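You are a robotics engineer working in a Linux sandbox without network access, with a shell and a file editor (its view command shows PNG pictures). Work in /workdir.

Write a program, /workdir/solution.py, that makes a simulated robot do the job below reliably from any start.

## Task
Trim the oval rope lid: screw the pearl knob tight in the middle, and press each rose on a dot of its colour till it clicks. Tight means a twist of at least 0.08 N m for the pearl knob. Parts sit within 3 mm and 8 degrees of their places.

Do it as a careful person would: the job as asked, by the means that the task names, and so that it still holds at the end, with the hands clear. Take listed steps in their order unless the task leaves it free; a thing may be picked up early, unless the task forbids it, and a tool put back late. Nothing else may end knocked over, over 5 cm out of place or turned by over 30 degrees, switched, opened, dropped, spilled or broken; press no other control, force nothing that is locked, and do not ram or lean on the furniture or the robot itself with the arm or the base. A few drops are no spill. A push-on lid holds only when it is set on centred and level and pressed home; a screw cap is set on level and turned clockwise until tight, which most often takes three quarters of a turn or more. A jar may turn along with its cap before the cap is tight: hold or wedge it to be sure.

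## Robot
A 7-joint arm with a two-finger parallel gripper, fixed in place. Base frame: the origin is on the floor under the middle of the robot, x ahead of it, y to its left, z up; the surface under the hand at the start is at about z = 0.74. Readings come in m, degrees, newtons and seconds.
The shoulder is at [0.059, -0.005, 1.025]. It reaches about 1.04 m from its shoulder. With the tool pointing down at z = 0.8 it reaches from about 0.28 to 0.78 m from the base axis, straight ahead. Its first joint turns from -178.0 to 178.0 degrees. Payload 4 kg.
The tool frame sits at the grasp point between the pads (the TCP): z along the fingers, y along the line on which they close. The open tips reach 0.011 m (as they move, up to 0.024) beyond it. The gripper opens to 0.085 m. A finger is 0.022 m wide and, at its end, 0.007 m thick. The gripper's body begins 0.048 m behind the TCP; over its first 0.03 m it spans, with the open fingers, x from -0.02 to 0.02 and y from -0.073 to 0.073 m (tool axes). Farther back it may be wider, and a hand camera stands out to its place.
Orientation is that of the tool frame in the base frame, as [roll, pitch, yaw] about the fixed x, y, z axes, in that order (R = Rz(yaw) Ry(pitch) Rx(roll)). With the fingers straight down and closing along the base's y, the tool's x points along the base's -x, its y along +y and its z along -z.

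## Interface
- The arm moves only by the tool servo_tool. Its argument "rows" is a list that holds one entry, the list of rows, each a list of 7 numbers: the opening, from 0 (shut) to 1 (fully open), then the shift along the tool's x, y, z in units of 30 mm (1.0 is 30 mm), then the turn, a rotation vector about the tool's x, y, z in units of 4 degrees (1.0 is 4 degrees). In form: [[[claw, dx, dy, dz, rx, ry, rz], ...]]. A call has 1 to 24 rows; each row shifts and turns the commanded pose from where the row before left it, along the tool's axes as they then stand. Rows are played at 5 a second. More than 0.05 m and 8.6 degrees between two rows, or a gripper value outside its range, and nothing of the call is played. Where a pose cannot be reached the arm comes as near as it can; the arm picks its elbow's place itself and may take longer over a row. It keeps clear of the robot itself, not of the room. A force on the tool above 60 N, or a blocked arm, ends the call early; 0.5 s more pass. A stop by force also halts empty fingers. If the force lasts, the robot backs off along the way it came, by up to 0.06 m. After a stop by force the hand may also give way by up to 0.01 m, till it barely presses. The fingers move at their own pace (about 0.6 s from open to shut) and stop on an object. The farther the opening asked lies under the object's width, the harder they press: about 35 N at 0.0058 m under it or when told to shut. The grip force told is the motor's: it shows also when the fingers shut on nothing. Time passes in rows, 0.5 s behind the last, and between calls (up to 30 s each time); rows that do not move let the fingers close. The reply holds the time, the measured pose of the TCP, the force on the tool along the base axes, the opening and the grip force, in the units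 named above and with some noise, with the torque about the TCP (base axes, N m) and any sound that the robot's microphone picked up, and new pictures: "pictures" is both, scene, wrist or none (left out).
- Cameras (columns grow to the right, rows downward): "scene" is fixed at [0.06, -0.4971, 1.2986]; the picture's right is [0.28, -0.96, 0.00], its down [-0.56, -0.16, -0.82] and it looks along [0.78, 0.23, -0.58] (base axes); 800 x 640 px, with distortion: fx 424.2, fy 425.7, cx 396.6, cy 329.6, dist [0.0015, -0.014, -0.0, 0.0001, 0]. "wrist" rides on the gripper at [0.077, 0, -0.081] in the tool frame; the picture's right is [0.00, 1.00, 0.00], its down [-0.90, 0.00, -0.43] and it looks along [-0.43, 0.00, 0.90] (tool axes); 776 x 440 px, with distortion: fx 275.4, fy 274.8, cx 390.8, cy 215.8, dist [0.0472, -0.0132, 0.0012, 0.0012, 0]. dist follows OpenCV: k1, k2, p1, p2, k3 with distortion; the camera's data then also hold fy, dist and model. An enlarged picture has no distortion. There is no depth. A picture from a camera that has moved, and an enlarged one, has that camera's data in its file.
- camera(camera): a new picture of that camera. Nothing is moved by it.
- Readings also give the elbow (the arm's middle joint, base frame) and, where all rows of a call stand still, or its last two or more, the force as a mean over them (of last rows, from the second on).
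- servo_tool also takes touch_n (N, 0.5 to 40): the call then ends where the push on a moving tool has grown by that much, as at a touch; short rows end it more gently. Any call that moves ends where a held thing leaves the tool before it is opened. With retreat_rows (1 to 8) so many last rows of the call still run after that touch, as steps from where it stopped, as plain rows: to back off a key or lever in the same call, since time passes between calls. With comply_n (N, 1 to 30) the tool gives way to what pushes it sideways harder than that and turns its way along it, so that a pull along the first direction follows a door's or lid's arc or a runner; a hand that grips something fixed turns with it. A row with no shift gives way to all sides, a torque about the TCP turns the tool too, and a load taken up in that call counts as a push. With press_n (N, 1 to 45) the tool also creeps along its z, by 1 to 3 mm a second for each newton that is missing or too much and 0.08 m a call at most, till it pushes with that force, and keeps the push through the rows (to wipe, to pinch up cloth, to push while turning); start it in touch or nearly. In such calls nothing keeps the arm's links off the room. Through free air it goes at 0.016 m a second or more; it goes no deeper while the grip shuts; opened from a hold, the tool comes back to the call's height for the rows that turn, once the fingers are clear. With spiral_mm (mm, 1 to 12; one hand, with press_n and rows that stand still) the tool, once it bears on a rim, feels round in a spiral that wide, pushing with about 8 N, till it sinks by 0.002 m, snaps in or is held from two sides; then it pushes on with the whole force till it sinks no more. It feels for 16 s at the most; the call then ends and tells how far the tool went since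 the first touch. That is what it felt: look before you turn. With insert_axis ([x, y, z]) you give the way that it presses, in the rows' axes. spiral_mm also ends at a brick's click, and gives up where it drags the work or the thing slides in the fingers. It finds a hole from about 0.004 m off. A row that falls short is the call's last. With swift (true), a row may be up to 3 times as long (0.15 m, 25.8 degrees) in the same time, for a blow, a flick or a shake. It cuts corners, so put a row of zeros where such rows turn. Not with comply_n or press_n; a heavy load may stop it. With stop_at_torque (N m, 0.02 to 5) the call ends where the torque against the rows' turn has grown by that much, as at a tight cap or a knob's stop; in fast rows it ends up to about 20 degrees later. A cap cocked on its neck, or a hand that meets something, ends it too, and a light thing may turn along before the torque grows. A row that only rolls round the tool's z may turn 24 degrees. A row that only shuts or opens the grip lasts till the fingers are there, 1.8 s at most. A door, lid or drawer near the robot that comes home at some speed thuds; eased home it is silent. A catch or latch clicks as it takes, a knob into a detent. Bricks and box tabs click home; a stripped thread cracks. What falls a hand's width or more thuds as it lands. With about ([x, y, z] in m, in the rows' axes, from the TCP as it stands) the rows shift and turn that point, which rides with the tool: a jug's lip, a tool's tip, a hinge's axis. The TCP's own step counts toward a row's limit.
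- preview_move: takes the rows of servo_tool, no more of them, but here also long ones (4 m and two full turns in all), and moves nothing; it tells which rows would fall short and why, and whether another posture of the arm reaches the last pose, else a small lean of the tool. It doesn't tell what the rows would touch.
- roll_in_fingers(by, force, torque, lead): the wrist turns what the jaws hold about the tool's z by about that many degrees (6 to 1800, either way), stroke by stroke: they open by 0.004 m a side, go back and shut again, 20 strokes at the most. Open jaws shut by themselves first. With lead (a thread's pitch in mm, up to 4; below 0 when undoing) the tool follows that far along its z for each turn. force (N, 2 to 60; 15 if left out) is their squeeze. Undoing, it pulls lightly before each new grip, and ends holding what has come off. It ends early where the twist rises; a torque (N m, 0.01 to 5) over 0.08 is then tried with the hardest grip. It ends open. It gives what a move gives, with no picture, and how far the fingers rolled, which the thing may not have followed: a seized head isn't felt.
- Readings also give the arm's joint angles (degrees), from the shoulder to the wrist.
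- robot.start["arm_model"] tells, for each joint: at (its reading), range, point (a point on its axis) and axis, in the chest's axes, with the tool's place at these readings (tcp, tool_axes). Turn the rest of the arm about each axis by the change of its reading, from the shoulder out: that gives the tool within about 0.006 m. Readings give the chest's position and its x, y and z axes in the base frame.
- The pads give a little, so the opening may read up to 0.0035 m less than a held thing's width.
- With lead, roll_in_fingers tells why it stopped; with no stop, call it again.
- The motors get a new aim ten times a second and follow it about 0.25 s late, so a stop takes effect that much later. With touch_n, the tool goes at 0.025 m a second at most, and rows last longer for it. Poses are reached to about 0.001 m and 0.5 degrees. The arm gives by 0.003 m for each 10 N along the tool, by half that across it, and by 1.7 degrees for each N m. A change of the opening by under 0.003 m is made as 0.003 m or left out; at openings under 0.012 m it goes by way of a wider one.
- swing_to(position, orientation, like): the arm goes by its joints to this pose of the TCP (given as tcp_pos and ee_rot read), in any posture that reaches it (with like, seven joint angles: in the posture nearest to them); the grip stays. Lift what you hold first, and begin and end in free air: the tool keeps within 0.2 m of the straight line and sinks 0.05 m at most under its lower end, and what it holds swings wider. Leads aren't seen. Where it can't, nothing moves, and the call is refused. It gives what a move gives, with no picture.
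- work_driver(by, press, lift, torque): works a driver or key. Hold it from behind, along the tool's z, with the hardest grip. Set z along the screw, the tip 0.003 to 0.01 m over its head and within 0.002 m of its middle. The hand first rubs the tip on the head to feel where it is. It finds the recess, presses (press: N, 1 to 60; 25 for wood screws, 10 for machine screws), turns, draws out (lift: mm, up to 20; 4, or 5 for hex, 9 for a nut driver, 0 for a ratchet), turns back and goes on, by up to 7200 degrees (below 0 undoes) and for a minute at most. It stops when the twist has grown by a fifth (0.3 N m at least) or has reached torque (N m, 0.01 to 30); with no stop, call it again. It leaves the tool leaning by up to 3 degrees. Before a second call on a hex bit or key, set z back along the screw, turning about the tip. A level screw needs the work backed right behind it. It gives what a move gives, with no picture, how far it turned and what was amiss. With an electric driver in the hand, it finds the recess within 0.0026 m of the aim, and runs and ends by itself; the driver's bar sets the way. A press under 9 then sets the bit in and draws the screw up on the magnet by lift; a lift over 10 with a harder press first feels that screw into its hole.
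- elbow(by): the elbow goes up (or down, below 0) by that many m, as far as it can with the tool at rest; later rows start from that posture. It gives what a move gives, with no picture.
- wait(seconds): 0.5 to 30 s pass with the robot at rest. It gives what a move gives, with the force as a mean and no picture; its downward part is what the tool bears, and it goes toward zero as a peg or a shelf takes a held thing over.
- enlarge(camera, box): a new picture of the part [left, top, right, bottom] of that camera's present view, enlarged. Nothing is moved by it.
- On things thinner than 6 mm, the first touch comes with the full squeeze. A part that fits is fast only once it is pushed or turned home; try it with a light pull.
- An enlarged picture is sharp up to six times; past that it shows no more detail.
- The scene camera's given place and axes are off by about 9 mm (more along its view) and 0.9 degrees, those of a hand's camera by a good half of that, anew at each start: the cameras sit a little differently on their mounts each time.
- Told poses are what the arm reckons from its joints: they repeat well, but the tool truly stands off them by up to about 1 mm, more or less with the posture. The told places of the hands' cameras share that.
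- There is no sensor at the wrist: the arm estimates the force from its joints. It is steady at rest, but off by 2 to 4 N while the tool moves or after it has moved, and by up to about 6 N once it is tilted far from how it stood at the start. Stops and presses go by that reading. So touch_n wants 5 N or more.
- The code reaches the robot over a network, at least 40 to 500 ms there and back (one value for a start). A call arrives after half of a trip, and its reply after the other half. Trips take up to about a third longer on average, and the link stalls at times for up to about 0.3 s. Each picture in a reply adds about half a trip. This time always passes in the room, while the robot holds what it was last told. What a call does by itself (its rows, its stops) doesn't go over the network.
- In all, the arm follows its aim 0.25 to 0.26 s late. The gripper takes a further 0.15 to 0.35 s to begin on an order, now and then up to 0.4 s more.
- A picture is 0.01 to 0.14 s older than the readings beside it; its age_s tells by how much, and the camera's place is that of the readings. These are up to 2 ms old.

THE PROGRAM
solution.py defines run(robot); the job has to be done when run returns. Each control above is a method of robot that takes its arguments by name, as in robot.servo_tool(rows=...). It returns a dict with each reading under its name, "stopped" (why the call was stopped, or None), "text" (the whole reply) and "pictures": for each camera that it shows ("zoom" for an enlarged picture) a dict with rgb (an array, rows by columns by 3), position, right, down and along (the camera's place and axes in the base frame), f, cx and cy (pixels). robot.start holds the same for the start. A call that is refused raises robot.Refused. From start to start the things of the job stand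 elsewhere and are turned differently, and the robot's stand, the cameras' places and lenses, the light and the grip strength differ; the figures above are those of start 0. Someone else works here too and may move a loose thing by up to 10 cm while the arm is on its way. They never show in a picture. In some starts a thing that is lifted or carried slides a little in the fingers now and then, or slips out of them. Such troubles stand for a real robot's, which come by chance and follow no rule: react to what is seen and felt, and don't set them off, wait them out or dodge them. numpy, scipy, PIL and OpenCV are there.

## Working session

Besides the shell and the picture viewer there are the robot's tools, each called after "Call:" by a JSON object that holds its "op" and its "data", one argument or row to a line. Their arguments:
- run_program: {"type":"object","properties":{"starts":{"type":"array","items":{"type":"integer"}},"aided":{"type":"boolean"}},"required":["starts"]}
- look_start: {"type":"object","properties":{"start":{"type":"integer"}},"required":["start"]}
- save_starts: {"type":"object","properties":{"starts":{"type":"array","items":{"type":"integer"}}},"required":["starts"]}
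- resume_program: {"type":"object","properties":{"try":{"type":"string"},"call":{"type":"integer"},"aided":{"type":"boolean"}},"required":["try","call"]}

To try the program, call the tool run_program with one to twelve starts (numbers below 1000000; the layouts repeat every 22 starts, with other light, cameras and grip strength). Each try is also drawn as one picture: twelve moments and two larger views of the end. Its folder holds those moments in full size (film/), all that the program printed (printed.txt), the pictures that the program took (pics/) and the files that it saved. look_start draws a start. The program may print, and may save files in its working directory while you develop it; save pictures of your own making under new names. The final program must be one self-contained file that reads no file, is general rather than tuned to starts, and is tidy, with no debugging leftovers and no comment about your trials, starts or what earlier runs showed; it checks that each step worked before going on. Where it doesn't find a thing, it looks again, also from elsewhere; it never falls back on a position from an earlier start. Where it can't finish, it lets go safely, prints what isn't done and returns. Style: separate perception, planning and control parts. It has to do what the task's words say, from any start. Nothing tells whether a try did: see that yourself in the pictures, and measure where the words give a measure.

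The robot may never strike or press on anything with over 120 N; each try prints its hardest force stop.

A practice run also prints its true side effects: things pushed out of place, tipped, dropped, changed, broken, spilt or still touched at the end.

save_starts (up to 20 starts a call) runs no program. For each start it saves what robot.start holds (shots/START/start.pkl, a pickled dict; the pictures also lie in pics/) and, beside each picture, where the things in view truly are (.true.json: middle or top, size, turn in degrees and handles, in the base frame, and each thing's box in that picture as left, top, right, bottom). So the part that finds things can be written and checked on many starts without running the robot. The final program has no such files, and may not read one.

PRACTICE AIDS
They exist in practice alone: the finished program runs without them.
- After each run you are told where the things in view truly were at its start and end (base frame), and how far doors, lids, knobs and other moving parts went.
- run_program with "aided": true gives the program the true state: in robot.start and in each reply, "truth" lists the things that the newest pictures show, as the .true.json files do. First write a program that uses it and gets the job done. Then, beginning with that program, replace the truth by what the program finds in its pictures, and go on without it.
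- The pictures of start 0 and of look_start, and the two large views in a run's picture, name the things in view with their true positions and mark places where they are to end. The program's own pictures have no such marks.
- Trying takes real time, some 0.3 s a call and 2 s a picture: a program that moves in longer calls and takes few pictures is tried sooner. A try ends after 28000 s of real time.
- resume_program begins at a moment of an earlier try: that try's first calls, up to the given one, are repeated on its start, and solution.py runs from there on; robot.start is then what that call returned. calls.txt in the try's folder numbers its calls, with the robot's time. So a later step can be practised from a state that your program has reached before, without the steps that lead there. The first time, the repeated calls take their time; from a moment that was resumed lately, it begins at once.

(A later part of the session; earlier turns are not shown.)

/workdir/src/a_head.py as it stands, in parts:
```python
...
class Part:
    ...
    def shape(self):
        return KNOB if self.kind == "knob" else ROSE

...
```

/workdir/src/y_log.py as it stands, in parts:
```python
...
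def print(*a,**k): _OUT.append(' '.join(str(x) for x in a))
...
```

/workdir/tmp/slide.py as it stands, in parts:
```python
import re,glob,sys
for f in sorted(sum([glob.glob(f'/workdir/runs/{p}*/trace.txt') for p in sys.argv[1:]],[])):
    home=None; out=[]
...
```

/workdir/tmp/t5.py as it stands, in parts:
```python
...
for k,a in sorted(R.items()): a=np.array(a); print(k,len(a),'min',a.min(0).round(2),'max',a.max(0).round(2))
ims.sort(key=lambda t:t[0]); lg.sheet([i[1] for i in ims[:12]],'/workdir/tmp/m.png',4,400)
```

Call:
{"op": "run_program", "data": {
  "starts": [3303,3329,3353]
}}

```text
start 3303: the program ran to its end; ended at 499 s after 198 calls; force stops 0; side effects: none; picture: runs/027_start3303/film.png
truly, at the start (base frame, m): press rose middle [0.721, 0.02, 0.768], turned -40.0 degrees; press rose middle [0.661, -0.252, 0.768], turned -165.0 degrees; press rose middle [0.585, 0.046, 0.768], turned 26.0 degrees; press rose middle [0.675, 0.206, 0.768], turned 101.0 degrees; press rose middle [0.715, -0.249, 0.768], turned -75.0 degrees; press rose middle [0.751, -0.476, 0.768], turned 6.0 degrees; pearl knob middle [0.704, -0.314, 0.769], turned -77.0 degrees; oval rope lid middle [0.69, -0.09, 0.767], turned 0.0 degrees; purple work board middle [0.69, -0.15, 0.753], turned -90.0 degrees
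truly, at the end (base frame, m): press rose middle [0.771, -0.088, 0.785], turned -135.0 degrees; press rose middle [0.65, -0.136, 0.785], turned -148.0 degrees; press rose middle [0.73, -0.134, 0.785], turned 55.0 degrees; press rose middle [0.607, -0.091, 0.785], turned 71.0 degrees; press rose middle [0.728, -0.044, 0.785], turned -49.0 degrees; press rose middle [0.648, -0.046, 0.785], turned -18.0 degrees; pearl knob middle [0.689, -0.09, 0.79], turned 12.0 degrees; oval rope lid middle [0.689, -0.09, 0.767], turned 1.0 degrees; purple work board middle [0.69, -0.15, 0.753], turned -90.0 degrees; leaflet middle [0.972, -0.15, 0.873], turned -88.0 degrees
Done: the knob is tight and the six roses are home.

start 3329: the program ran to its end; ended at 526 s after 225 calls; force stops 0; side effects: none; picture: runs/027_start3329/film.png
truly, at the start (base frame, m): press rose middle [0.77, 0.098, 0.768], turned -166.0 degrees; press rose middle [0.709, -0.159, 0.768], turned 90.0 degrees; press rose middle [0.632, 0.282, 0.768], turned 176.0 degrees; press rose middle [0.552, 0.09, 0.768], turned 28.0 degrees; press rose middle [0.704, 0.126, 0.768], turned 21.0 degrees; press rose middle [0.665, -0.43, 0.768], turned 87.0 degrees; pearl knob middle [0.619, -0.256, 0.769], turned 100.0 degrees; purple work board middle [0.69, -0.1, 0.753], turned -90.0 degrees; oval rope lid middle [0.69, -0.04, 0.767], turned 0.0 degrees
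truly, at the end (base frame, m): press rose middle [0.771, -0.042, 0.785], turned 141.0 degrees; press rose middle [0.648, -0.085, 0.785], turned 152.0 degrees; press rose middle [0.65, 0.005, 0.785], turned 147.0 degrees; press rose middle [0.607, -0.039, 0.785], turned -36.0 degrees; press rose middle [0.73, 0.004, 0.785], turned 13.0 degrees; press rose middle [0.728, -0.086, 0.785], turned 120.0 degrees; pearl knob middle [0.689, -0.04, 0.79], turned 179.0 degrees; oval rope lid middle [0.689, -0.04, 0.767], turned -1.0 degrees; purple work board middle [0.69, -0.1, 0.753], turned -90.0 degrees; leaflet middle [0.968, -0.115, 0.873], turned -91.0 degrees
Trying again: the red rose is not where it was
Done: the knob is tight and the six roses are home.

start 3353: the program ran to its end; ended at 528 s after 196 calls; force stops 0; side effects: none; picture: runs/027_start3353/film.png
truly, at the start (base frame, m): press rose middle [0.676, 0.133, 0.768], turned -112.0 degrees; press rose middle [0.754, -0.18, 0.768], turned -92.0 degrees; press rose middle [0.56, 0.158, 0.768], turned 99.0 degrees; press rose middle [0.651, 0.286, 0.768], turned -14.0 degrees; press rose middle [0.629, -0.192, 0.768], turned 14.0 degrees; press rose middle [0.732, -0.435, 0.768], turned 163.0 degrees; pearl knob middle [0.686, -0.241, 0.769], turned -13.0 degrees; purple work board middle [0.69, -0.1, 0.753], turned -90.0 degrees; oval rope lid middle [0.69, -0.04, 0.767], turned 0.0 degrees
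truly, at the end (base frame, m): press rose middle [0.771, -0.041, 0.785], turned -124.0 degrees; press rose middle [0.729, 0.004, 0.785], turned -81.0 degrees; press rose middle [0.729, -0.086, 0.785], turned 113.0 degrees; press rose middle [0.607, -0.04, 0.785], turned -39.0 degrees; press rose middle [0.649, -0.086, 0.785], turned 35.0 degrees; press rose middle [0.649, 0.004, 0.785], turned 143.0 degrees; pearl knob middle [0.689, -0.041, 0.79], turned 8.0 degrees; oval rope lid middle [0.689, -0.041, 0.767], turned 0.0 degrees; purple work board middle [0.69, -0.1, 0.753], turned -90.0 degrees; leaflet middle [0.97, -0.083, 0.873], turned -90.0 degrees
Done: the knob is tight and the six roses are home.
```

Call:
{"op": "run_program", "data": {
  "starts": [12,13,14,15,16,17,18,19,20,21]
}}

```text
start 12: the program ran to its end; ended at 650 s after 253 calls; force stops 0; side effects: none; picture: runs/028_start12/film.png
truly, at the start (base frame, m): press rose middle [0.746, 0.075, 0.768], turned 41.0 degrees; press rose middle [0.77, -0.295, 0.768], turned -152.0 degrees; press rose middle [0.545, 0.057, 0.768], turned -56.0 degrees; press rose middle [0.69, 0.172, 0.768], turned -127.0 degrees; press rose middle [0.677, 0.046, 0.768], turned -57.0 degrees; press rose middle [0.828, -0.412, 0.768], turned -171.0 degrees; pearl knob middle [0.691, -0.311, 0.769], turned 28.0 degrees; napkin middle [0.625, 0.412, 0.759], its own corners [[0.63, 0.525, 0.741], [0.667, 0.433, 0.741], [0.585, 0.319, 0.741], [0.54, 0.472, 0.741]], 33% lying open
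truly, at the end (base frame, m): press rose middle [0.771, -0.092, 0.785], turned 26.0 degrees; press rose middle [0.648, -0.134, 0.785], turned -134.0 degrees; press rose middle [0.728, -0.136, 0.785], turned -127.0 degrees; press rose middle [0.607, -0.088, 0.785], turned 135.0 degrees; press rose middle [0.73, -0.046, 0.785], turned -52.0 degrees; press rose middle [0.65, -0.044, 0.785], turned 174.0 degrees; pearl knob middle [0.689, -0.09, 0.79], turned -11.0 degrees; oval rope lid middle [0.689, -0.09, 0.767], turned -1.0 degrees; purple work board middle [0.69, -0.15, 0.753], turned -90.0 degrees; leaflet middle [0.965, -0.15, 0.873], turned -90.0 degrees
Trying again: the red rose is not between the fingers
Done: the knob is tight and the six roses are home.

start 13: the program ran to its end; ended at 584 s after 212 calls; force stops 0; side effects: none; picture: runs/028_start13/film.png
truly, at the start (base frame, m): press rose middle [0.76, 0.01, 0.768], turned -90.0 degrees; press rose middle [0.75, -0.28, 0.768], turned 46.0 degrees; press rose middle [0.561, -0.001, 0.768], turned -87.0 degrees; press rose middle [0.544, -0.112, 0.768], turned -172.0 degrees; press rose middle [0.696, -0.01, 0.768], turned 149.0 degrees; press rose middle [0.596, -0.267, 0.768], turned -63.0 degrees; pearl knob middle [0.691, -0.322, 0.769], turned 37.0 degrees; oval rope lid middle [0.69, -0.14, 0.767], turned 0.0 degrees; purple work board middle [0.69, -0.2, 0.753], turned -90.0 degrees
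truly, at the end (base frame, m): press rose middle [0.771, -0.139, 0.785], turned -100.0 degrees; press rose middle [0.649, -0.185, 0.785], turned 57.0 degrees; press rose middle [0.649, -0.095, 0.785], turned -36.0 degrees; press rose middle [0.607, -0.14, 0.785], turned -164.0 degrees; press rose middle [0.729, -0.094, 0.785], turned 152.0 degrees; press rose middle [0.729, -0.184, 0.785], turned -48.0 degrees; pearl knob middle [0.689, -0.14, 0.79], turned -9.0 degrees; oval rope lid middle [0.689, -0.14, 0.767], turned 1.0 degrees; purple work board middle [0.69, -0.2, 0.753], turned -90.0 degrees; leaflet middle [0.977, -0.2, 0.873], turned -91.0 degrees
Done: the knob is tight and the six roses are home.

start 14: the program ran to its end; ended at 483 s after 199 calls; force stops 0; side effects: none; picture: runs/028_start14/film.png
truly, at the start (base frame, m): press rose middle [0.714, -0.01, 0.768], turned -49.0 degrees; press rose middle [0.667, -0.136, 0.768], turned 92.0 degrees; press rose middle [0.562, 0.343, 0.768], turned -170.0 degrees; press rose middle [0.557, 0.258, 0.768], turned 23.0 degrees; press rose middle [0.654, 0.255, 0.768], turned -54.0 degrees; press rose middle [0.661, -0.207, 0.768], turned -115.0 degrees; pearl knob middle [0.731, -0.124, 0.769], turned -150.0 degrees; oval rope lid middle [0.69, 0.11, 0.767], turned 0.0 degrees; purple work board middle [0.69, 0.05, 0.753], turned -90.0 degrees
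truly, at the end (base frame, m): press rose middle [0.771, 0.108, 0.785], turned 31.0 degrees; press rose middle [0.649, 0.065, 0.785], turned 99.0 degrees; press rose middle [0.65, 0.155, 0.785], turned 165.0 degrees; press rose middle [0.607, 0.11, 0.785], turned 6.0 degrees; press rose middle [0.73, 0.154, 0.785], turned -61.0 degrees; press rose middle [0.729, 0.064, 0.785], turned -99.0 degrees; pearl knob middle [0.689, 0.109, 0.79], turned -172.0 degrees; oval rope lid middle [0.689, 0.109, 0.767], turned -1.0 degrees; purple work board middle [0.69, 0.05, 0.753], turned -90.0 degrees; leaflet middle [0.98, 0.05, 0.873], turned -90.0 degrees
Done: the knob is tight and the six roses are home.

start 15: the program ran to its end; ended at 603 s after 211 calls; force stops 0; side effects: none; picture: runs/028_start15/film.png
truly, at the start (base frame, m): press rose middle [0.799, 0.075, 0.768], turned 18.0 degrees; press rose middle [0.648, -0.212, 0.768], turned 81.0 degrees; press rose middle [0.556, 0.188, 0.768], turned -128.0 degrees; press rose middle [0.682, 0.258, 0.768], turned 42.0 degrees; press rose middle [0.699, 0.088, 0.768], turned -137.0 degrees; press rose middle [0.612, -0.384, 0.768], turned 180.0 degrees; pearl knob middle [0.735, -0.171, 0.769], turned 12.0 degrees; napkin middle [0.626, 0.462, 0.759], its own corners [[0.63, 0.575, 0.741], [0.667, 0.483, 0.741], [0.585, 0.369, 0.741], [0.54, 0.522, 0.741]], 33% lying open
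truly, at the end (base frame, m): press rose middle [0.771, -0.038, 0.785], turned 8.0 degrees; press rose middle [0.65, -0.086, 0.785], turned 103.0 degrees; press rose middle [0.648, 0.004, 0.785], turned 172.0 degrees; press rose middle [0.607, -0.042, 0.785], turned 21.0 degrees; press rose middle [0.728, 0.006, 0.785], turned -177.0 degrees; press rose middle [0.73, -0.084, 0.785], turned -157.0 degrees; pearl knob middle [0.689, -0.04, 0.79], turned 2.0 degrees; oval rope lid middle [0.689, -0.04, 0.767], turned 1.0 degrees; purple work board middle [0.69, -0.1, 0.753], turned -90.0 degrees; leaflet middle [0.971, -0.118, 0.873], turned -89.0 degrees
Done: the knob is tight and the six roses are home.

start 16: the program ran to its end; ended at 512 s after 212 calls; force stops 0; side effects: none; picture: runs/028_start16/film.png
truly, at the start (base frame, m): press rose middle [0.794, 0.126, 0.768], turned -137.0 degrees; press rose middle [0.69, -0.157, 0.768], turned 176.0 degrees; press rose middle [0.637, 0.231, 0.768], turned 60.0 degrees; press rose middle [0.597, 0.108, 0.768], turned -144.0 degrees; press rose middle [0.67, 0.11, 0.768], turned -90.0 degrees; press rose middle [0.668, -0.393, 0.768], turned -176.0 degrees; pearl knob middle [0.634, -0.145, 0.769], turned -101.0 degrees; oval rope lid middle [0.69, -0.04, 0.767], turned 0.0 degrees
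truly, at the end (base frame, m): press rose middle [0.771, -0.042, 0.785], turned -150.0 degrees; press rose middle [0.648, -0.084, 0.785], turned -121.0 degrees; press rose middle [0.65, 0.006, 0.785], turned 41.0 degrees; press rose middle [0.607, -0.039, 0.785], turned -157.0 degrees; press rose middle [0.73, 0.004, 0.785], turned -99.0 degrees; press rose middle [0.728, -0.086, 0.785], turned -153.0 degrees; pearl knob middle [0.689, -0.04, 0.79], turned -5.0 degrees; oval rope lid middle [0.689, -0.04, 0.767], turned -1.0 degrees; purple work board middle [0.69, -0.1, 0.753], turned -90.0 degrees; leaflet middle [0.965, -0.1, 0.873], turned -90.0 degrees
Done: the knob is tight and the six roses are home.

start 17: the program ran to its end; ended at 558 s after 228 calls; force stops 0; side effects: none; picture: runs/028_start17/film.png
truly, at the start (base frame, m): press rose middle [0.744, 0.025, 0.768], turned 11.0 degrees; press rose middle [0.798, -0.22, 0.768], turned -144.0 degrees; press rose middle [0.595, 0.11, 0.768], turned 16.0 degrees; press rose middle [0.57, 0.167, 0.768], turned -49.0 degrees; press rose middle [0.699, -0.245, 0.768], turned -143.0 degrees; press rose middle [0.738, -0.412, 0.768], turned 88.0 degrees; pearl knob middle [0.639, -0.34, 0.769], turned 5.0 degrees; oval rope lid middle [0.69, -0.09, 0.767], turned 0.0 degrees; purple work board middle [0.69, -0.15, 0.753], turned -90.0 degrees
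truly, at the end (base frame, m): press rose middle [0.771, -0.092, 0.785], turned -57.0 degrees; press rose middle [0.73, -0.046, 0.785], turned -118.0 degrees; press rose middle [0.65, -0.044, 0.785], turned -84.0 degrees; press rose middle [0.607, -0.088, 0.785], turned -46.0 degrees; press rose middle [0.648, -0.134, 0.785], turned -126.0 degrees; press rose middle [0.728, -0.136, 0.785], turned 87.0 degrees; pearl knob middle [0.689, -0.09, 0.79], turned -9.0 degrees; oval rope lid middle [0.689, -0.09, 0.767], turned -1.0 degrees; purple work board middle [0.69, -0.15, 0.753], turned -90.0 degrees; leaflet middle [0.973, -0.107, 0.873], turned -90.0 degrees
Trying again: the yellow rose is not where it was
Done: the knob is tight and the six roses are home.

start 18: the program ran to its end; ended at 650 s after 244 calls; force stops 0; side effects: none; picture: runs/028_start18/film.png
truly, at the start (base frame, m): press rose middle [0.645, 0.034, 0.768], turned 100.0 degrees; press rose middle [0.758, -0.205, 0.768], turned 51.0 degrees; press rose middle [0.716, 0.211, 0.768], turned -127.0 degrees; press rose middle [0.592, 0.198, 0.768], turned 92.0 degrees; press rose middle [0.815, 0.027, 0.768], turned -13.0 degrees; press rose middle [0.645, -0.422, 0.768], turned 172.0 degrees; pearl knob middle [0.666, -0.322, 0.769], turned -20.0 degrees; napkin middle [0.625, 0.412, 0.759], its own corners [[0.63, 0.525, 0.741], [0.667, 0.433, 0.741], [0.585, 0.319, 0.741], [0.54, 0.472, 0.741]], 33% lying open
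truly, at the end (base frame, m): press rose middle [0.771, -0.089, 0.785], turned 34.0 degrees; press rose middle [0.649, -0.134, 0.785], turned 79.0 degrees; press rose middle [0.649, -0.044, 0.785], turned -150.0 degrees; press rose middle [0.607, -0.089, 0.785], turned 65.0 degrees; press rose middle [0.729, -0.044, 0.785], turned -5.0 degrees; press rose middle [0.729, -0.134, 0.785], turned -44.0 degrees; pearl knob middle [0.689, -0.089, 0.79], turned 12.0 degrees; oval rope lid middle [0.689, -0.089, 0.767], turned 0.0 degrees; purple work board middle [0.69, -0.15, 0.753], turned -90.0 degrees; leaflet middle [0.972, -0.146, 0.873], turned -92.0 degrees
Trying again: the yellow rose is not between the fingers
Done: the knob is tight and the six roses are home.

start 19: the program ran to its end; ended at 520 s after 211 calls; force stops 0; side effects: none; picture: runs/028_start19/film.png
truly, at the start (base frame, m): press rose middle [0.718, 0.087, 0.768], turned -93.0 degrees; press rose middle [0.718, -0.304, 0.768], turned 92.0 degrees; press rose middle [0.69, 0.172, 0.768], turned -58.0 degrees; press rose middle [0.667, 0.28, 0.768], turned 159.0 degrees; press rose middle [0.671, -0.16, 0.768], turned 169.0 degrees; press rose middle [0.708, -0.499, 0.768], turned -148.0 degrees; pearl knob middle [0.644, -0.236, 0.769], turned 45.0 degrees; napkin middle [0.626, 0.462, 0.759], its own corners [[0.63, 0.575, 0.741], [0.667, 0.483, 0.741], [0.585, 0.369, 0.741], [0.54, 0.522, 0.741]], 33% lying open
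truly, at the end (base frame, m): press rose middle [0.771, -0.039, 0.785], turned -145.0 degrees; press rose middle [0.65, -0.085, 0.785], turned 104.0 degrees; press rose middle [0.73, -0.084, 0.785], turned -85.0 degrees; press rose middle [0.607, -0.041, 0.785], turned 127.0 degrees; press rose middle [0.728, 0.006, 0.785], turned -128.0 degrees; press rose middle [0.648, 0.005, 0.785], turned -157.0 degrees; pearl knob middle [0.689, -0.04, 0.79], turned 7.0 degrees; oval rope lid middle [0.689, -0.04, 0.767], turned 1.0 degrees; purple work board middle [0.69, -0.1, 0.753], turned -90.0 degrees; leaflet middle [0.973, -0.133, 0.873], turned -92.0 degrees
Done: the knob is tight and the six roses are home.

start 20: the program ran to its end; ended at 635 s after 263 calls; force stops 0; side effects: none; picture: runs/028_start20/film.png
truly, at the start (base frame, m): press rose middle [0.641, -0.315, 0.768], turned 57.0 degrees; press rose middle [0.666, -0.257, 0.768], turned -179.0 degrees; press rose middle [0.549, 0.101, 0.768], turned 78.0 degrees; press rose middle [0.66, 0.067, 0.768], turned -96.0 degrees; press rose middle [0.708, -0.023, 0.768], turned 31.0 degrees; press rose middle [0.633, -0.488, 0.768], turned -139.0 degrees; pearl knob middle [0.728, -0.29, 0.769], turned 105.0 degrees; napkin middle [0.625, 0.362, 0.759], its own corners [[0.63, 0.475, 0.741], [0.667, 0.383, 0.741], [0.585, 0.269, 0.741], [0.54, 0.422, 0.741]], 33% lying open
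truly, at the end (base frame, m): press rose middle [0.771, -0.142, 0.785], turned 66.0 degrees; press rose middle [0.648, -0.184, 0.785], turned -115.0 degrees; press rose middle [0.65, -0.094, 0.785], turned 18.0 degrees; press rose middle [0.607, -0.138, 0.785], turned -120.0 degrees; press rose middle [0.73, -0.096, 0.785], turned -26.0 degrees; press rose middle [0.728, -0.186, 0.785], turned -160.0 degrees; pearl knob middle [0.689, -0.14, 0.79], turned 68.0 degrees; oval rope lid middle [0.689, -0.14, 0.767], turned -1.0 degrees; purple work board middle [0.69, -0.2, 0.753], turned -90.0 degrees; leaflet middle [0.979, -0.18, 0.873], turned -90.0 degrees
Trying again: the pearl knob is not where it was
Trying again: the yellow rose is not between the fingers
Done: the knob is tight and the six roses are home.

start 21: the program ran to its end; ended at 510 s after 200 calls; force stops 0; side effects: none; picture: runs/028_start21/film.png
truly, at the start (base frame, m): press rose middle [0.738, 0.083, 0.768], turned 9.0 degrees; press rose middle [0.666, -0.27, 0.768], turned -131.0 degrees; press rose middle [0.559, 0.037, 0.768], turned 58.0 degrees; press rose middle [0.627, 0.242, 0.768], turned -8.0 degrees; press rose middle [0.669, 0.082, 0.768], turned -108.0 degrees; press rose middle [0.612, -0.205, 0.768], turned 49.0 degrees; pearl knob middle [0.674, -0.206, 0.769], turned -174.0 degrees; oval rope lid middle [0.69, -0.09, 0.767], turned 0.0 degrees; purple work board middle [0.69, -0.15, 0.753], turned -90.0 degrees
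truly, at the end (base frame, m): press rose middle [0.771, -0.089, 0.785], turned -7.0 degrees; press rose middle [0.649, -0.134, 0.785], turned -123.0 degrees; press rose middle [0.649, -0.044, 0.785], turned 7.0 degrees; press rose middle [0.607, -0.089, 0.785], turned -37.0 degrees; press rose middle [0.729, -0.044, 0.785], turned -112.0 degrees; press rose middle [0.729, -0.134, 0.785], turned 20.0 degrees; pearl knob middle [0.689, -0.089, 0.79], turned 155.0 degrees; oval rope lid middle [0.689, -0.089, 0.767], turned 0.0 degrees; purple work board middle [0.69, -0.15, 0.753], turned -90.0 degrees; leaflet middle [0.965, -0.23, 0.873], turned -90.0 degrees
Done: the knob is tight and the six roses are home.
```

```bash
cd /workdir; ls runs/028_start12 runs/028_start12/pics | head -30; ls runs/028_start12/pics | tail -6; head -12 runs/028_start12/calls.txt; cat runs/028_start12/printed.txt
```

```text
runs/028_start12:
calls.txt
film
film.png
pics
printed.txt
solution.py

runs/028_start12/pics:
000_scene.json
000_scene.png
000_wrist.json
000_wrist.png
004_wrist.json
004_wrist.png
006_wrist.json
006_wrist.png
007_zoom.json
007_zoom.png
010_wrist.json
010_wrist.png
011_zoom.json
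011_zoom.png
014_wrist.json
014_wrist.png
015_zoom.json
015_zoom.png
017_wrist.json
017_wrist.png
019_zoom.json
266_zoom.json
266_zoom.png
284_wrist.json
284_wrist.png
285_zoom.json
285_zoom.png
1 8.3 s swing_to
2 9.5 s servo_tool
3 9.8 s camera
4 11.9 s servo_tool
5 12.3 s camera
6 12.8 s enlarge
7 15.6 s servo_tool
8 15.9 s camera
9 16.4 s enlarge
10 21.2 s servo_tool
11 21.6 s camera
12 22.1 s enlarge
Trying again: the red rose is not between the fingers
Done: the knob is tight and the six roses are home.
```

```bash
cd /workdir; cat > tmp/fin.py <<'EOF'
import sys,glob,cv2,numpy as np,os
cells=[]
for r in sorted(glob.glob('/workdir/runs/'+sys.argv[1])):
    z=sorted(glob.glob(r+'/pics/*_zoom.png'))
    pair=[]
    for f in (z[0],z[-1]):
        im=cv2.imread(f); h,w=im.shape[:2]; s=min(190/w,270/h); im=cv2.resize(im,(int(w*s),int(h*s)),interpolation=cv2.INTER_AREA)
        pair.append(np.pad(im,((0,270-im.shape[0]),(0,190-im.shape[1]),(0,0))))
    c=np.pad(np.hstack(pair),((18,4),(4,4),(0,0))); cv2.putText(c,os.path.basename(r),(4,13),0,0.5,(0,255,255),1); cells.append(c)
while len(cells)%4: cells.append(cells[0]*0)
cv2.imwrite('/workdir/tmp/m.png',np.vstack([np.hstack(cells[i:i+4]) for i in range(0,len(cells),4)]))
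EOF
python3 tmp/fin.py '028_*'
```

```text
(no output)
```

View /workdir/tmp/m.png

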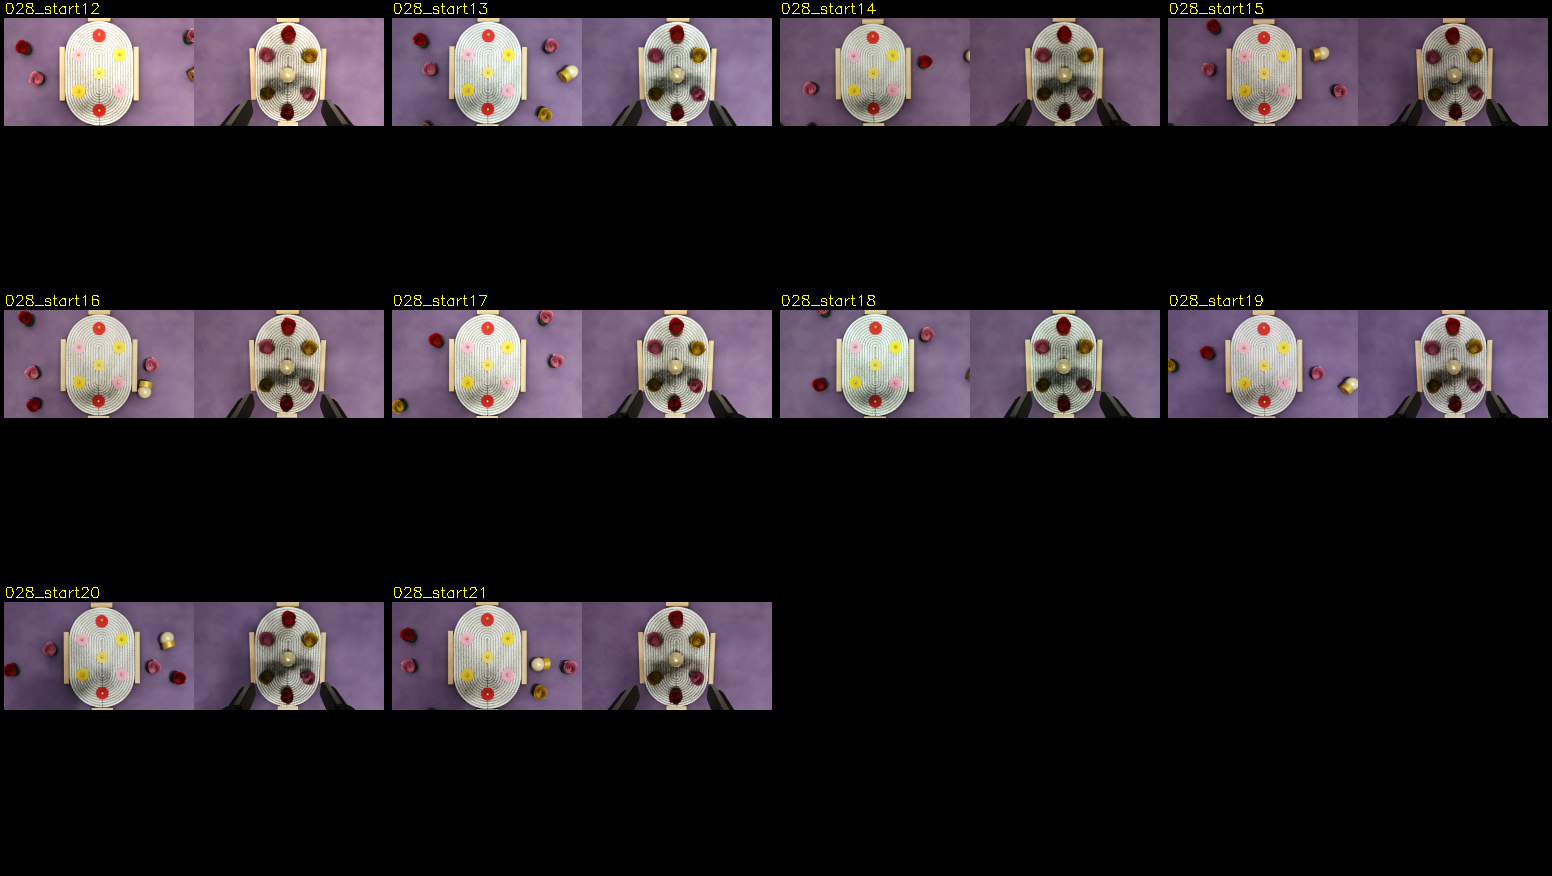

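```bash
cd /workdir; cat > tmp/fin2.py <<'EOF'
import sys,glob,cv2,numpy as np,os
cells=[]
for r in sorted(glob.glob('/workdir/runs/028_*'))+sorted(glob.glob('/workdir/runs/027_*')):
    z=sorted(glob.glob(r+'/pics/*_zoom.png'))
    im=cv2.imread(z[-1]); h,w=im.shape[:2]; im=im[:,int(w*.3):int(w*.7)]
    im=(255*(cv2.resize(im,(220,310),interpolation=cv2.INTER_AREA)/255.)**0.6).astype(np.uint8)
    c=np.pad(im,((18,4),(2,2),(0,0))); cv2.putText(c,os.path.basename(r),(4,13),0,0.5,(0,255,255),1); cells.append(c)
while len(cells)%7: cells.append(cells[0]*0)
cv2.imwrite('/workdir/tmp/m.png',np.vstack([np.hstack(cells[i:i+7]) for i in range(0,len(cells),7)]))
EOF
python3 tmp/fin2.py; for s in 12 17 18 20; do echo == $s; grep -n "swing_to\|roll_in" runs/028_start$s/calls.txt | cut -d: -f2 | tr '\n' ';'; echo; done
```

```text
== 12
1 8.3 s swing_to;57 184.2 s roll_in_fingers;58 244.9 s roll_in_fingers;59 309.1 s roll_in_fingers;108 390.9 s swing_to;
== 17
1 8.3 s swing_to;58 173.9 s roll_in_fingers;59 233.8 s roll_in_fingers;60 298.3 s roll_in_fingers;195 507.6 s swing_to;
== 18
1 7.5 s swing_to;45 154.3 s roll_in_fingers;46 214.8 s roll_in_fingers;47 280.2 s roll_in_fingers;165 485.5 s swing_to;
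== 20
1 8.0 s swing_to;28 60.2 s swing_to;75 213.9 s roll_in_fingers;76 273.6 s roll_in_fingers;77 328.1 s roll_in_fingers;197 524.5 s swing_to;
```

View /workdir/tmp/m.png

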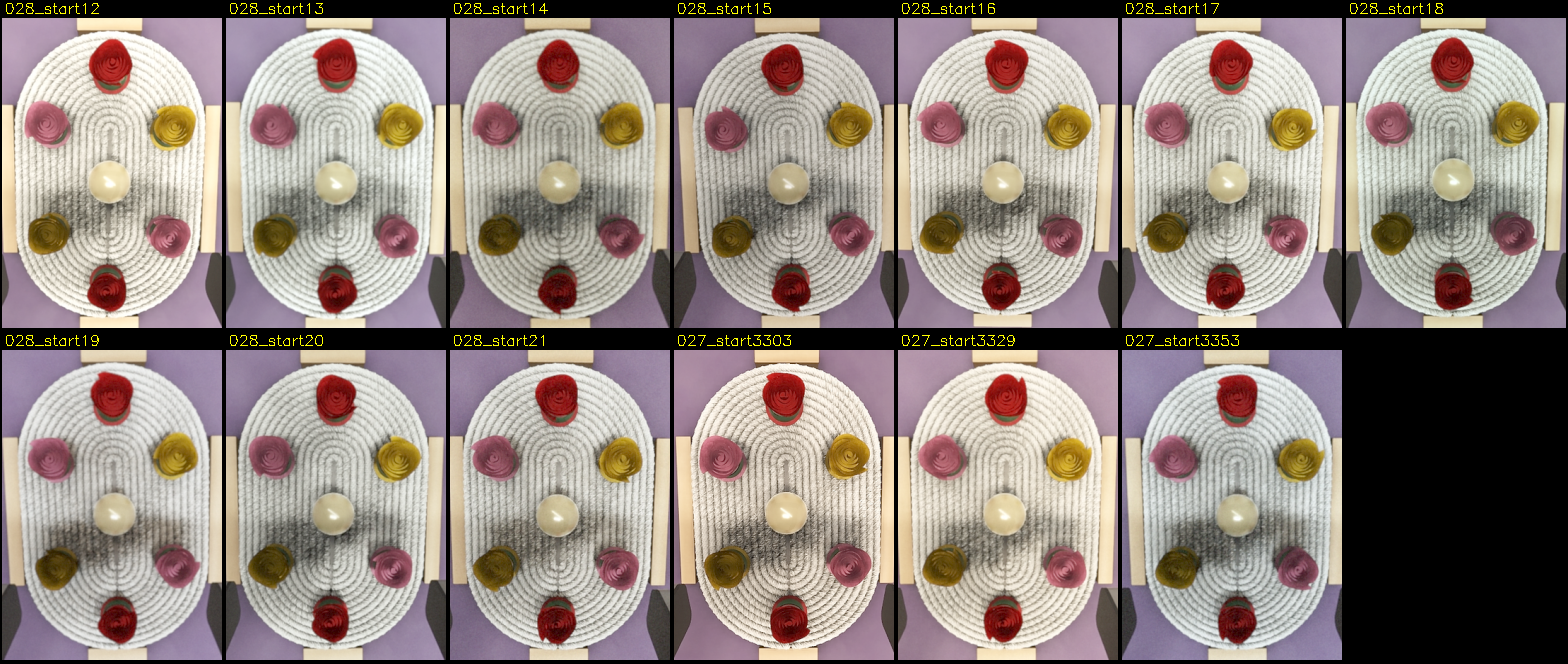

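```bash
cd /workdir; cat > tmp/fin3.py <<'EOF'
import sys,glob,cv2,numpy as np,os,re
# pictures before and after each recovery
rows=[]
for r,calls in (('028_start12',[108]),('028_start18',[165]),('028_start20',[197,28]),('028_start17',[195]),('027_start3329',None)):
    L=[l.split() for l in open(f'/workdir/runs/{r}/calls.txt')]
    sw=[int(l[0]) for l in L if l[-1]=='swing_to'][1:]
    pics=[f for f in sorted(glob.glob(f'/workdir/runs/{r}/pics/*.png')) if not os.path.basename(f).startswith('000')]
    pc=[int(l[0]) for l in L if l[-1] in('camera','enlarge')]
    assert len(pc)==len(pics),(len(pc),len(pics))
    for c in sw:
        print(r,c,[(l[0],l[1],l[-1][:5]) for l in L[c-12:c]])
        before=[f for f,n in zip(pics,pc) if n<c and 'wrist' in f][-1]
        after=[f for f,n in zip(pics,pc) if n>c and 'wrist' in f][:3]
        row=[]
        for f in [before]+after:
            im=cv2.resize(cv2.imread(f),(388,220),interpolation=cv2.INTER_AREA); cv2.putText(im,r+' '+os.path.basename(f),(4,13),0,0.45,(0,255,255),1); row.append(im)
        rows.append(np.hstack(row))
cv2.imwrite('/workdir/tmp/m.png',np.vstack(rows))
EOF
python3 tmp/fin3.py
```

```text
028_start12 108 [('97', '370.8', 'servo'), ('98', '374.0', 'servo'), ('99', '374.4', 'camer'), ('100', '374.9', 'enlar'), ('101', '376.7', 'servo'), ('102', '379.1', 'servo'), ('103', '380.5', 'servo'), ('104', '382.2', 'servo'), ('105', '383.8', 'servo'), ('106', '386.8', 'servo'), ('107', '388.6', 'servo'), ('108', '390.9', 'swing')]
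028_start18 165 [('154', '461.7', 'servo'), ('155', '465.6', 'servo'), ('156', '465.9', 'camer'), ('157', '466.5', 'enlar'), ('158', '468.3', 'servo'), ('159', '470.8', 'servo'), ('160', '472.4', 'servo'), ('161', '473.9', 'servo'), ('162', '477.3', 'servo'), ('163', '480.5', 'servo'), ('164', '482.5', 'servo'), ('165', '485.5', 'swing')]
028_start20 28 [('17', '29.3', 'camer'), ('18', '29.7', 'enlar'), ('19', '33.4', 'servo'), ('20', '33.6', 'camer'), ('21', '34.0', 'enlar'), ('22', '46.6', 'servo'), ('23', '51.2', 'servo'), ('24', '51.5', 'camer'), ('25', '51.8', 'enlar'), ('26', '55.1', 'servo'), ('27', '56.6', 'servo'), ('28', '60.2', 'swing')]
028_start20 197 [('186', '502.5', 'servo'), ('187', '506.5', 'servo'), ('188', '506.8', 'camer'), ('189', '507.2', 'enlar'), ('190', '508.7', 'servo'), ('191', '511.1', 'servo'), ('192', '512.6', 'servo'), ('193', '514.1', 'servo'), ('194', '516.6', 'servo'), ('195', '519.6', 'servo'), ('196', '521.5', 'servo'), ('197', '524.5', 'swing')]
028_start17 195 [('184', '491.6', 'servo'), ('185', '493.5', 'servo'), ('186', '493.7', 'camer'), ('187', '494.0', 'enlar'), ('188', '496.1', 'servo'), ('189', '498.8', 'servo'), ('190', '500.0', 'servo'), ('191', '500.2', 'camer'), ('192', '500.5', 'enlar'), ('193', '503.7', 'servo'), ('194', '505.2', 'servo'), ('195', '507.6', 'swing')]
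027_start3329 82 [('71', '302.2', 'servo'), ('72', '303.8', 'servo'), ('73', '305.0', 'servo'), ('74', '305.1', 'camer'), ('75', '305.2', 'enlar'), ('76', '306.8', 'servo'), ('77', '309.1', 'servo'), ('78', '309.2', 'camer'), ('79', '309.4', 'enlar'), ('80', '312.4', 'servo'), ('81', '313.8', 'servo'), ('82', '317.1', 'swing')]
```

View /workdir/tmp/m.png

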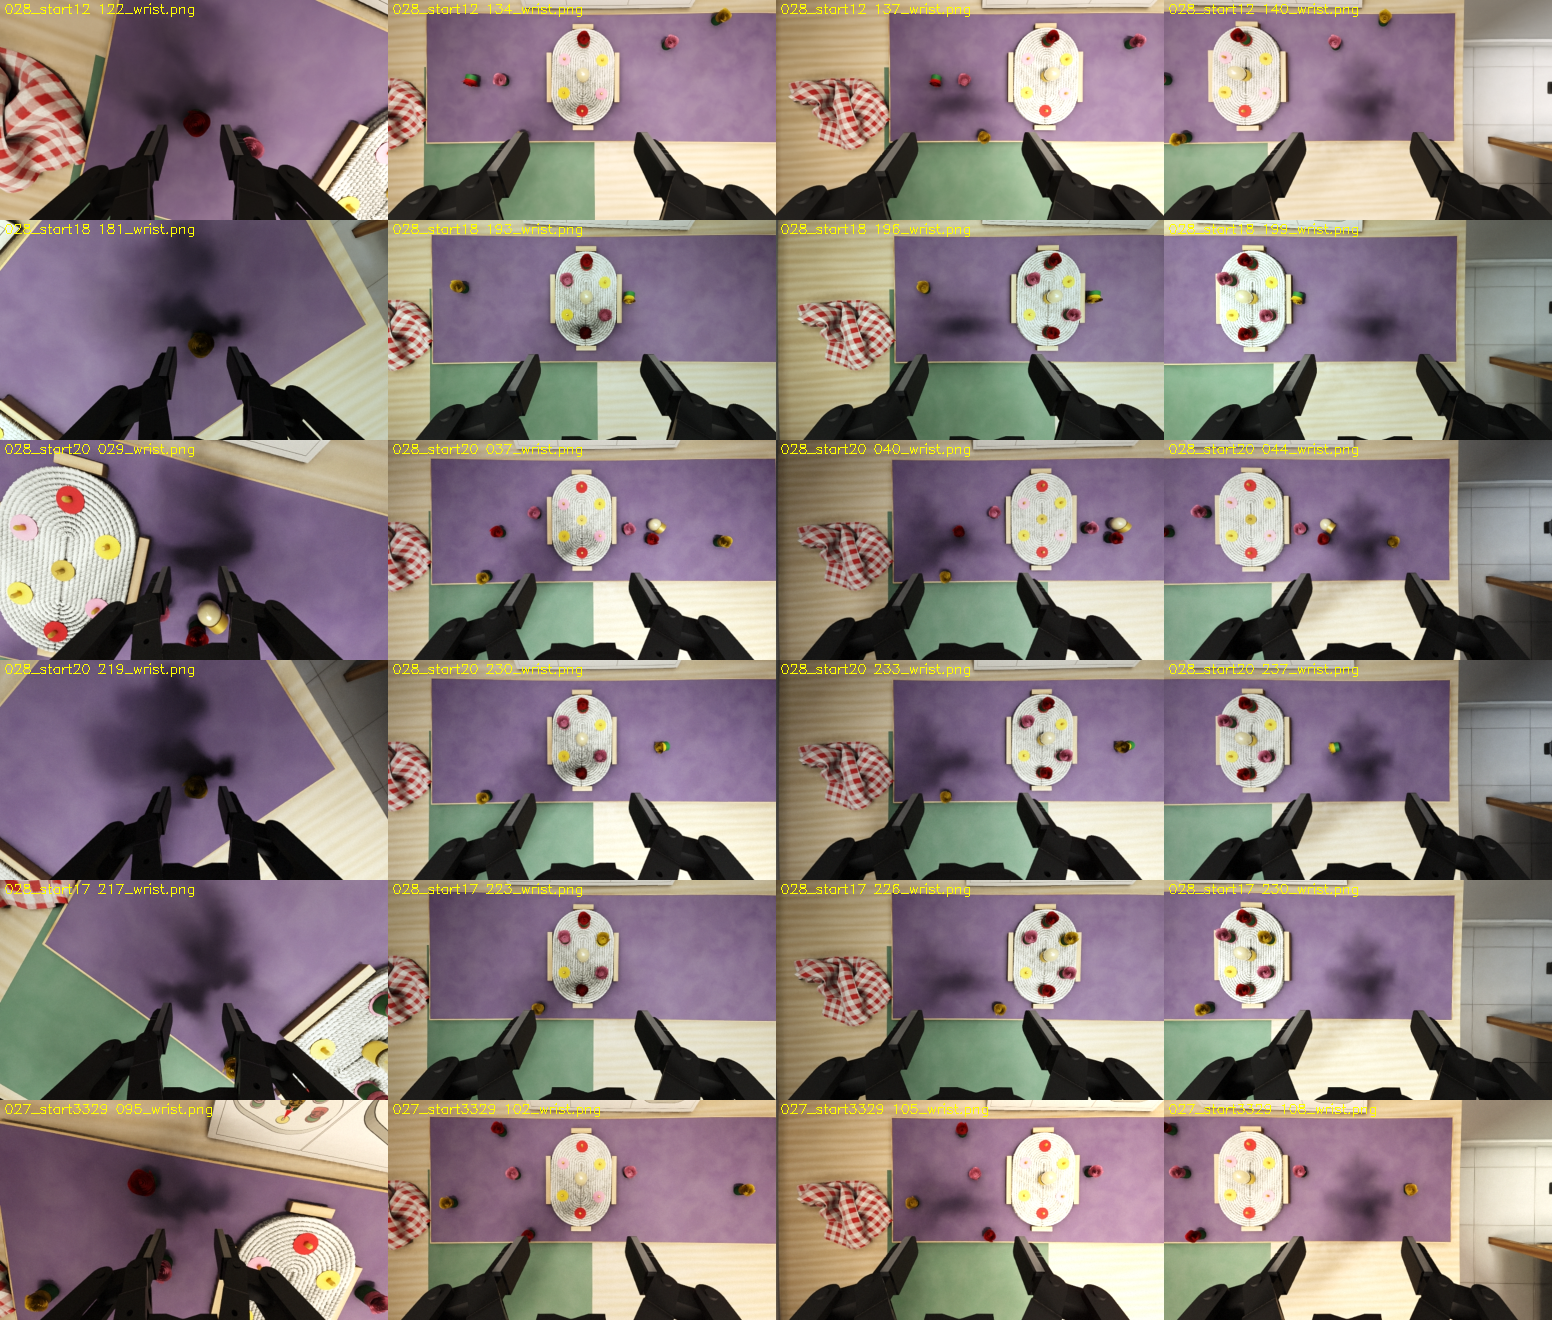

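```bash
cd /workdir; cmp solution.py runs/028_start21/solution.py && cmp solution.py runs/027_start3303/solution.py && echo identical; grep -n "^import\|^from\|print(" solution.py; grep -h "gave no click\|Not done" runs/027_*/printed.txt runs/028_*/printed.txt
```

```text
identical
6:from dataclasses import dataclass, field, replace
7:from functools import cached_property
9:import cv2
10:import numpy as np
11:from scipy import ndimage
12:from scipy.optimize import least_squares, minimize
13:from scipy.spatial.transform import Rotation
1517:            print(f"The {name} gave no click under the full push, but it is down on the lid.")
1589:                print(f"Looking again: {setback}")
1602:                print(f"Trying again: {setback}")
1609:            print(f"Letting go here: {setback}")
1617:        print("Not done: the lid was not made out, so no part is fitted.")
1622:    print("Not done: " + ", ".join(missing) if missing else "Done: the knob is tight and the six roses are home.")
```

View /workdir/runs/028_start20/film.png

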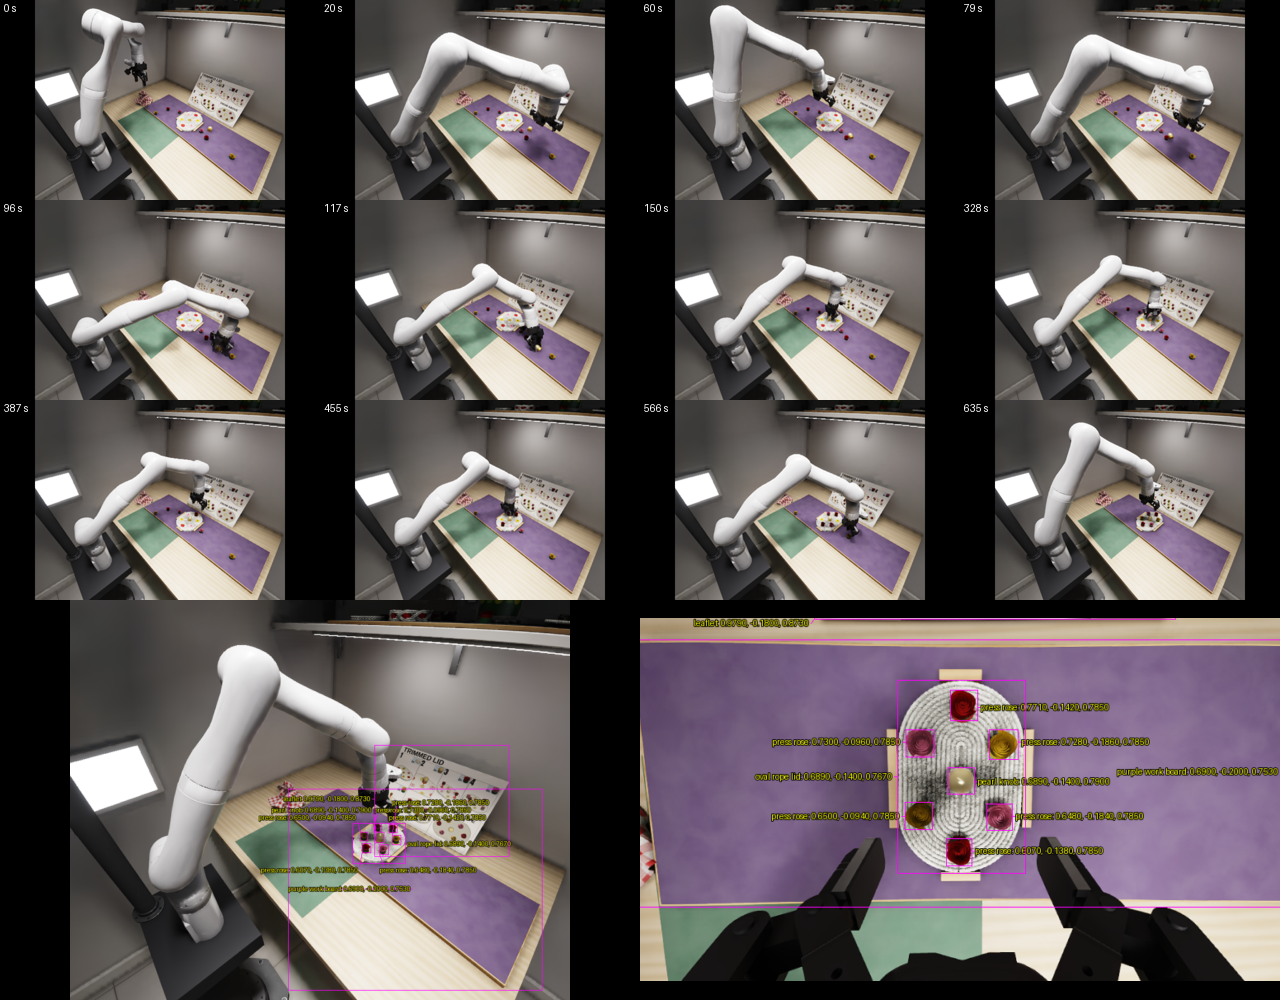

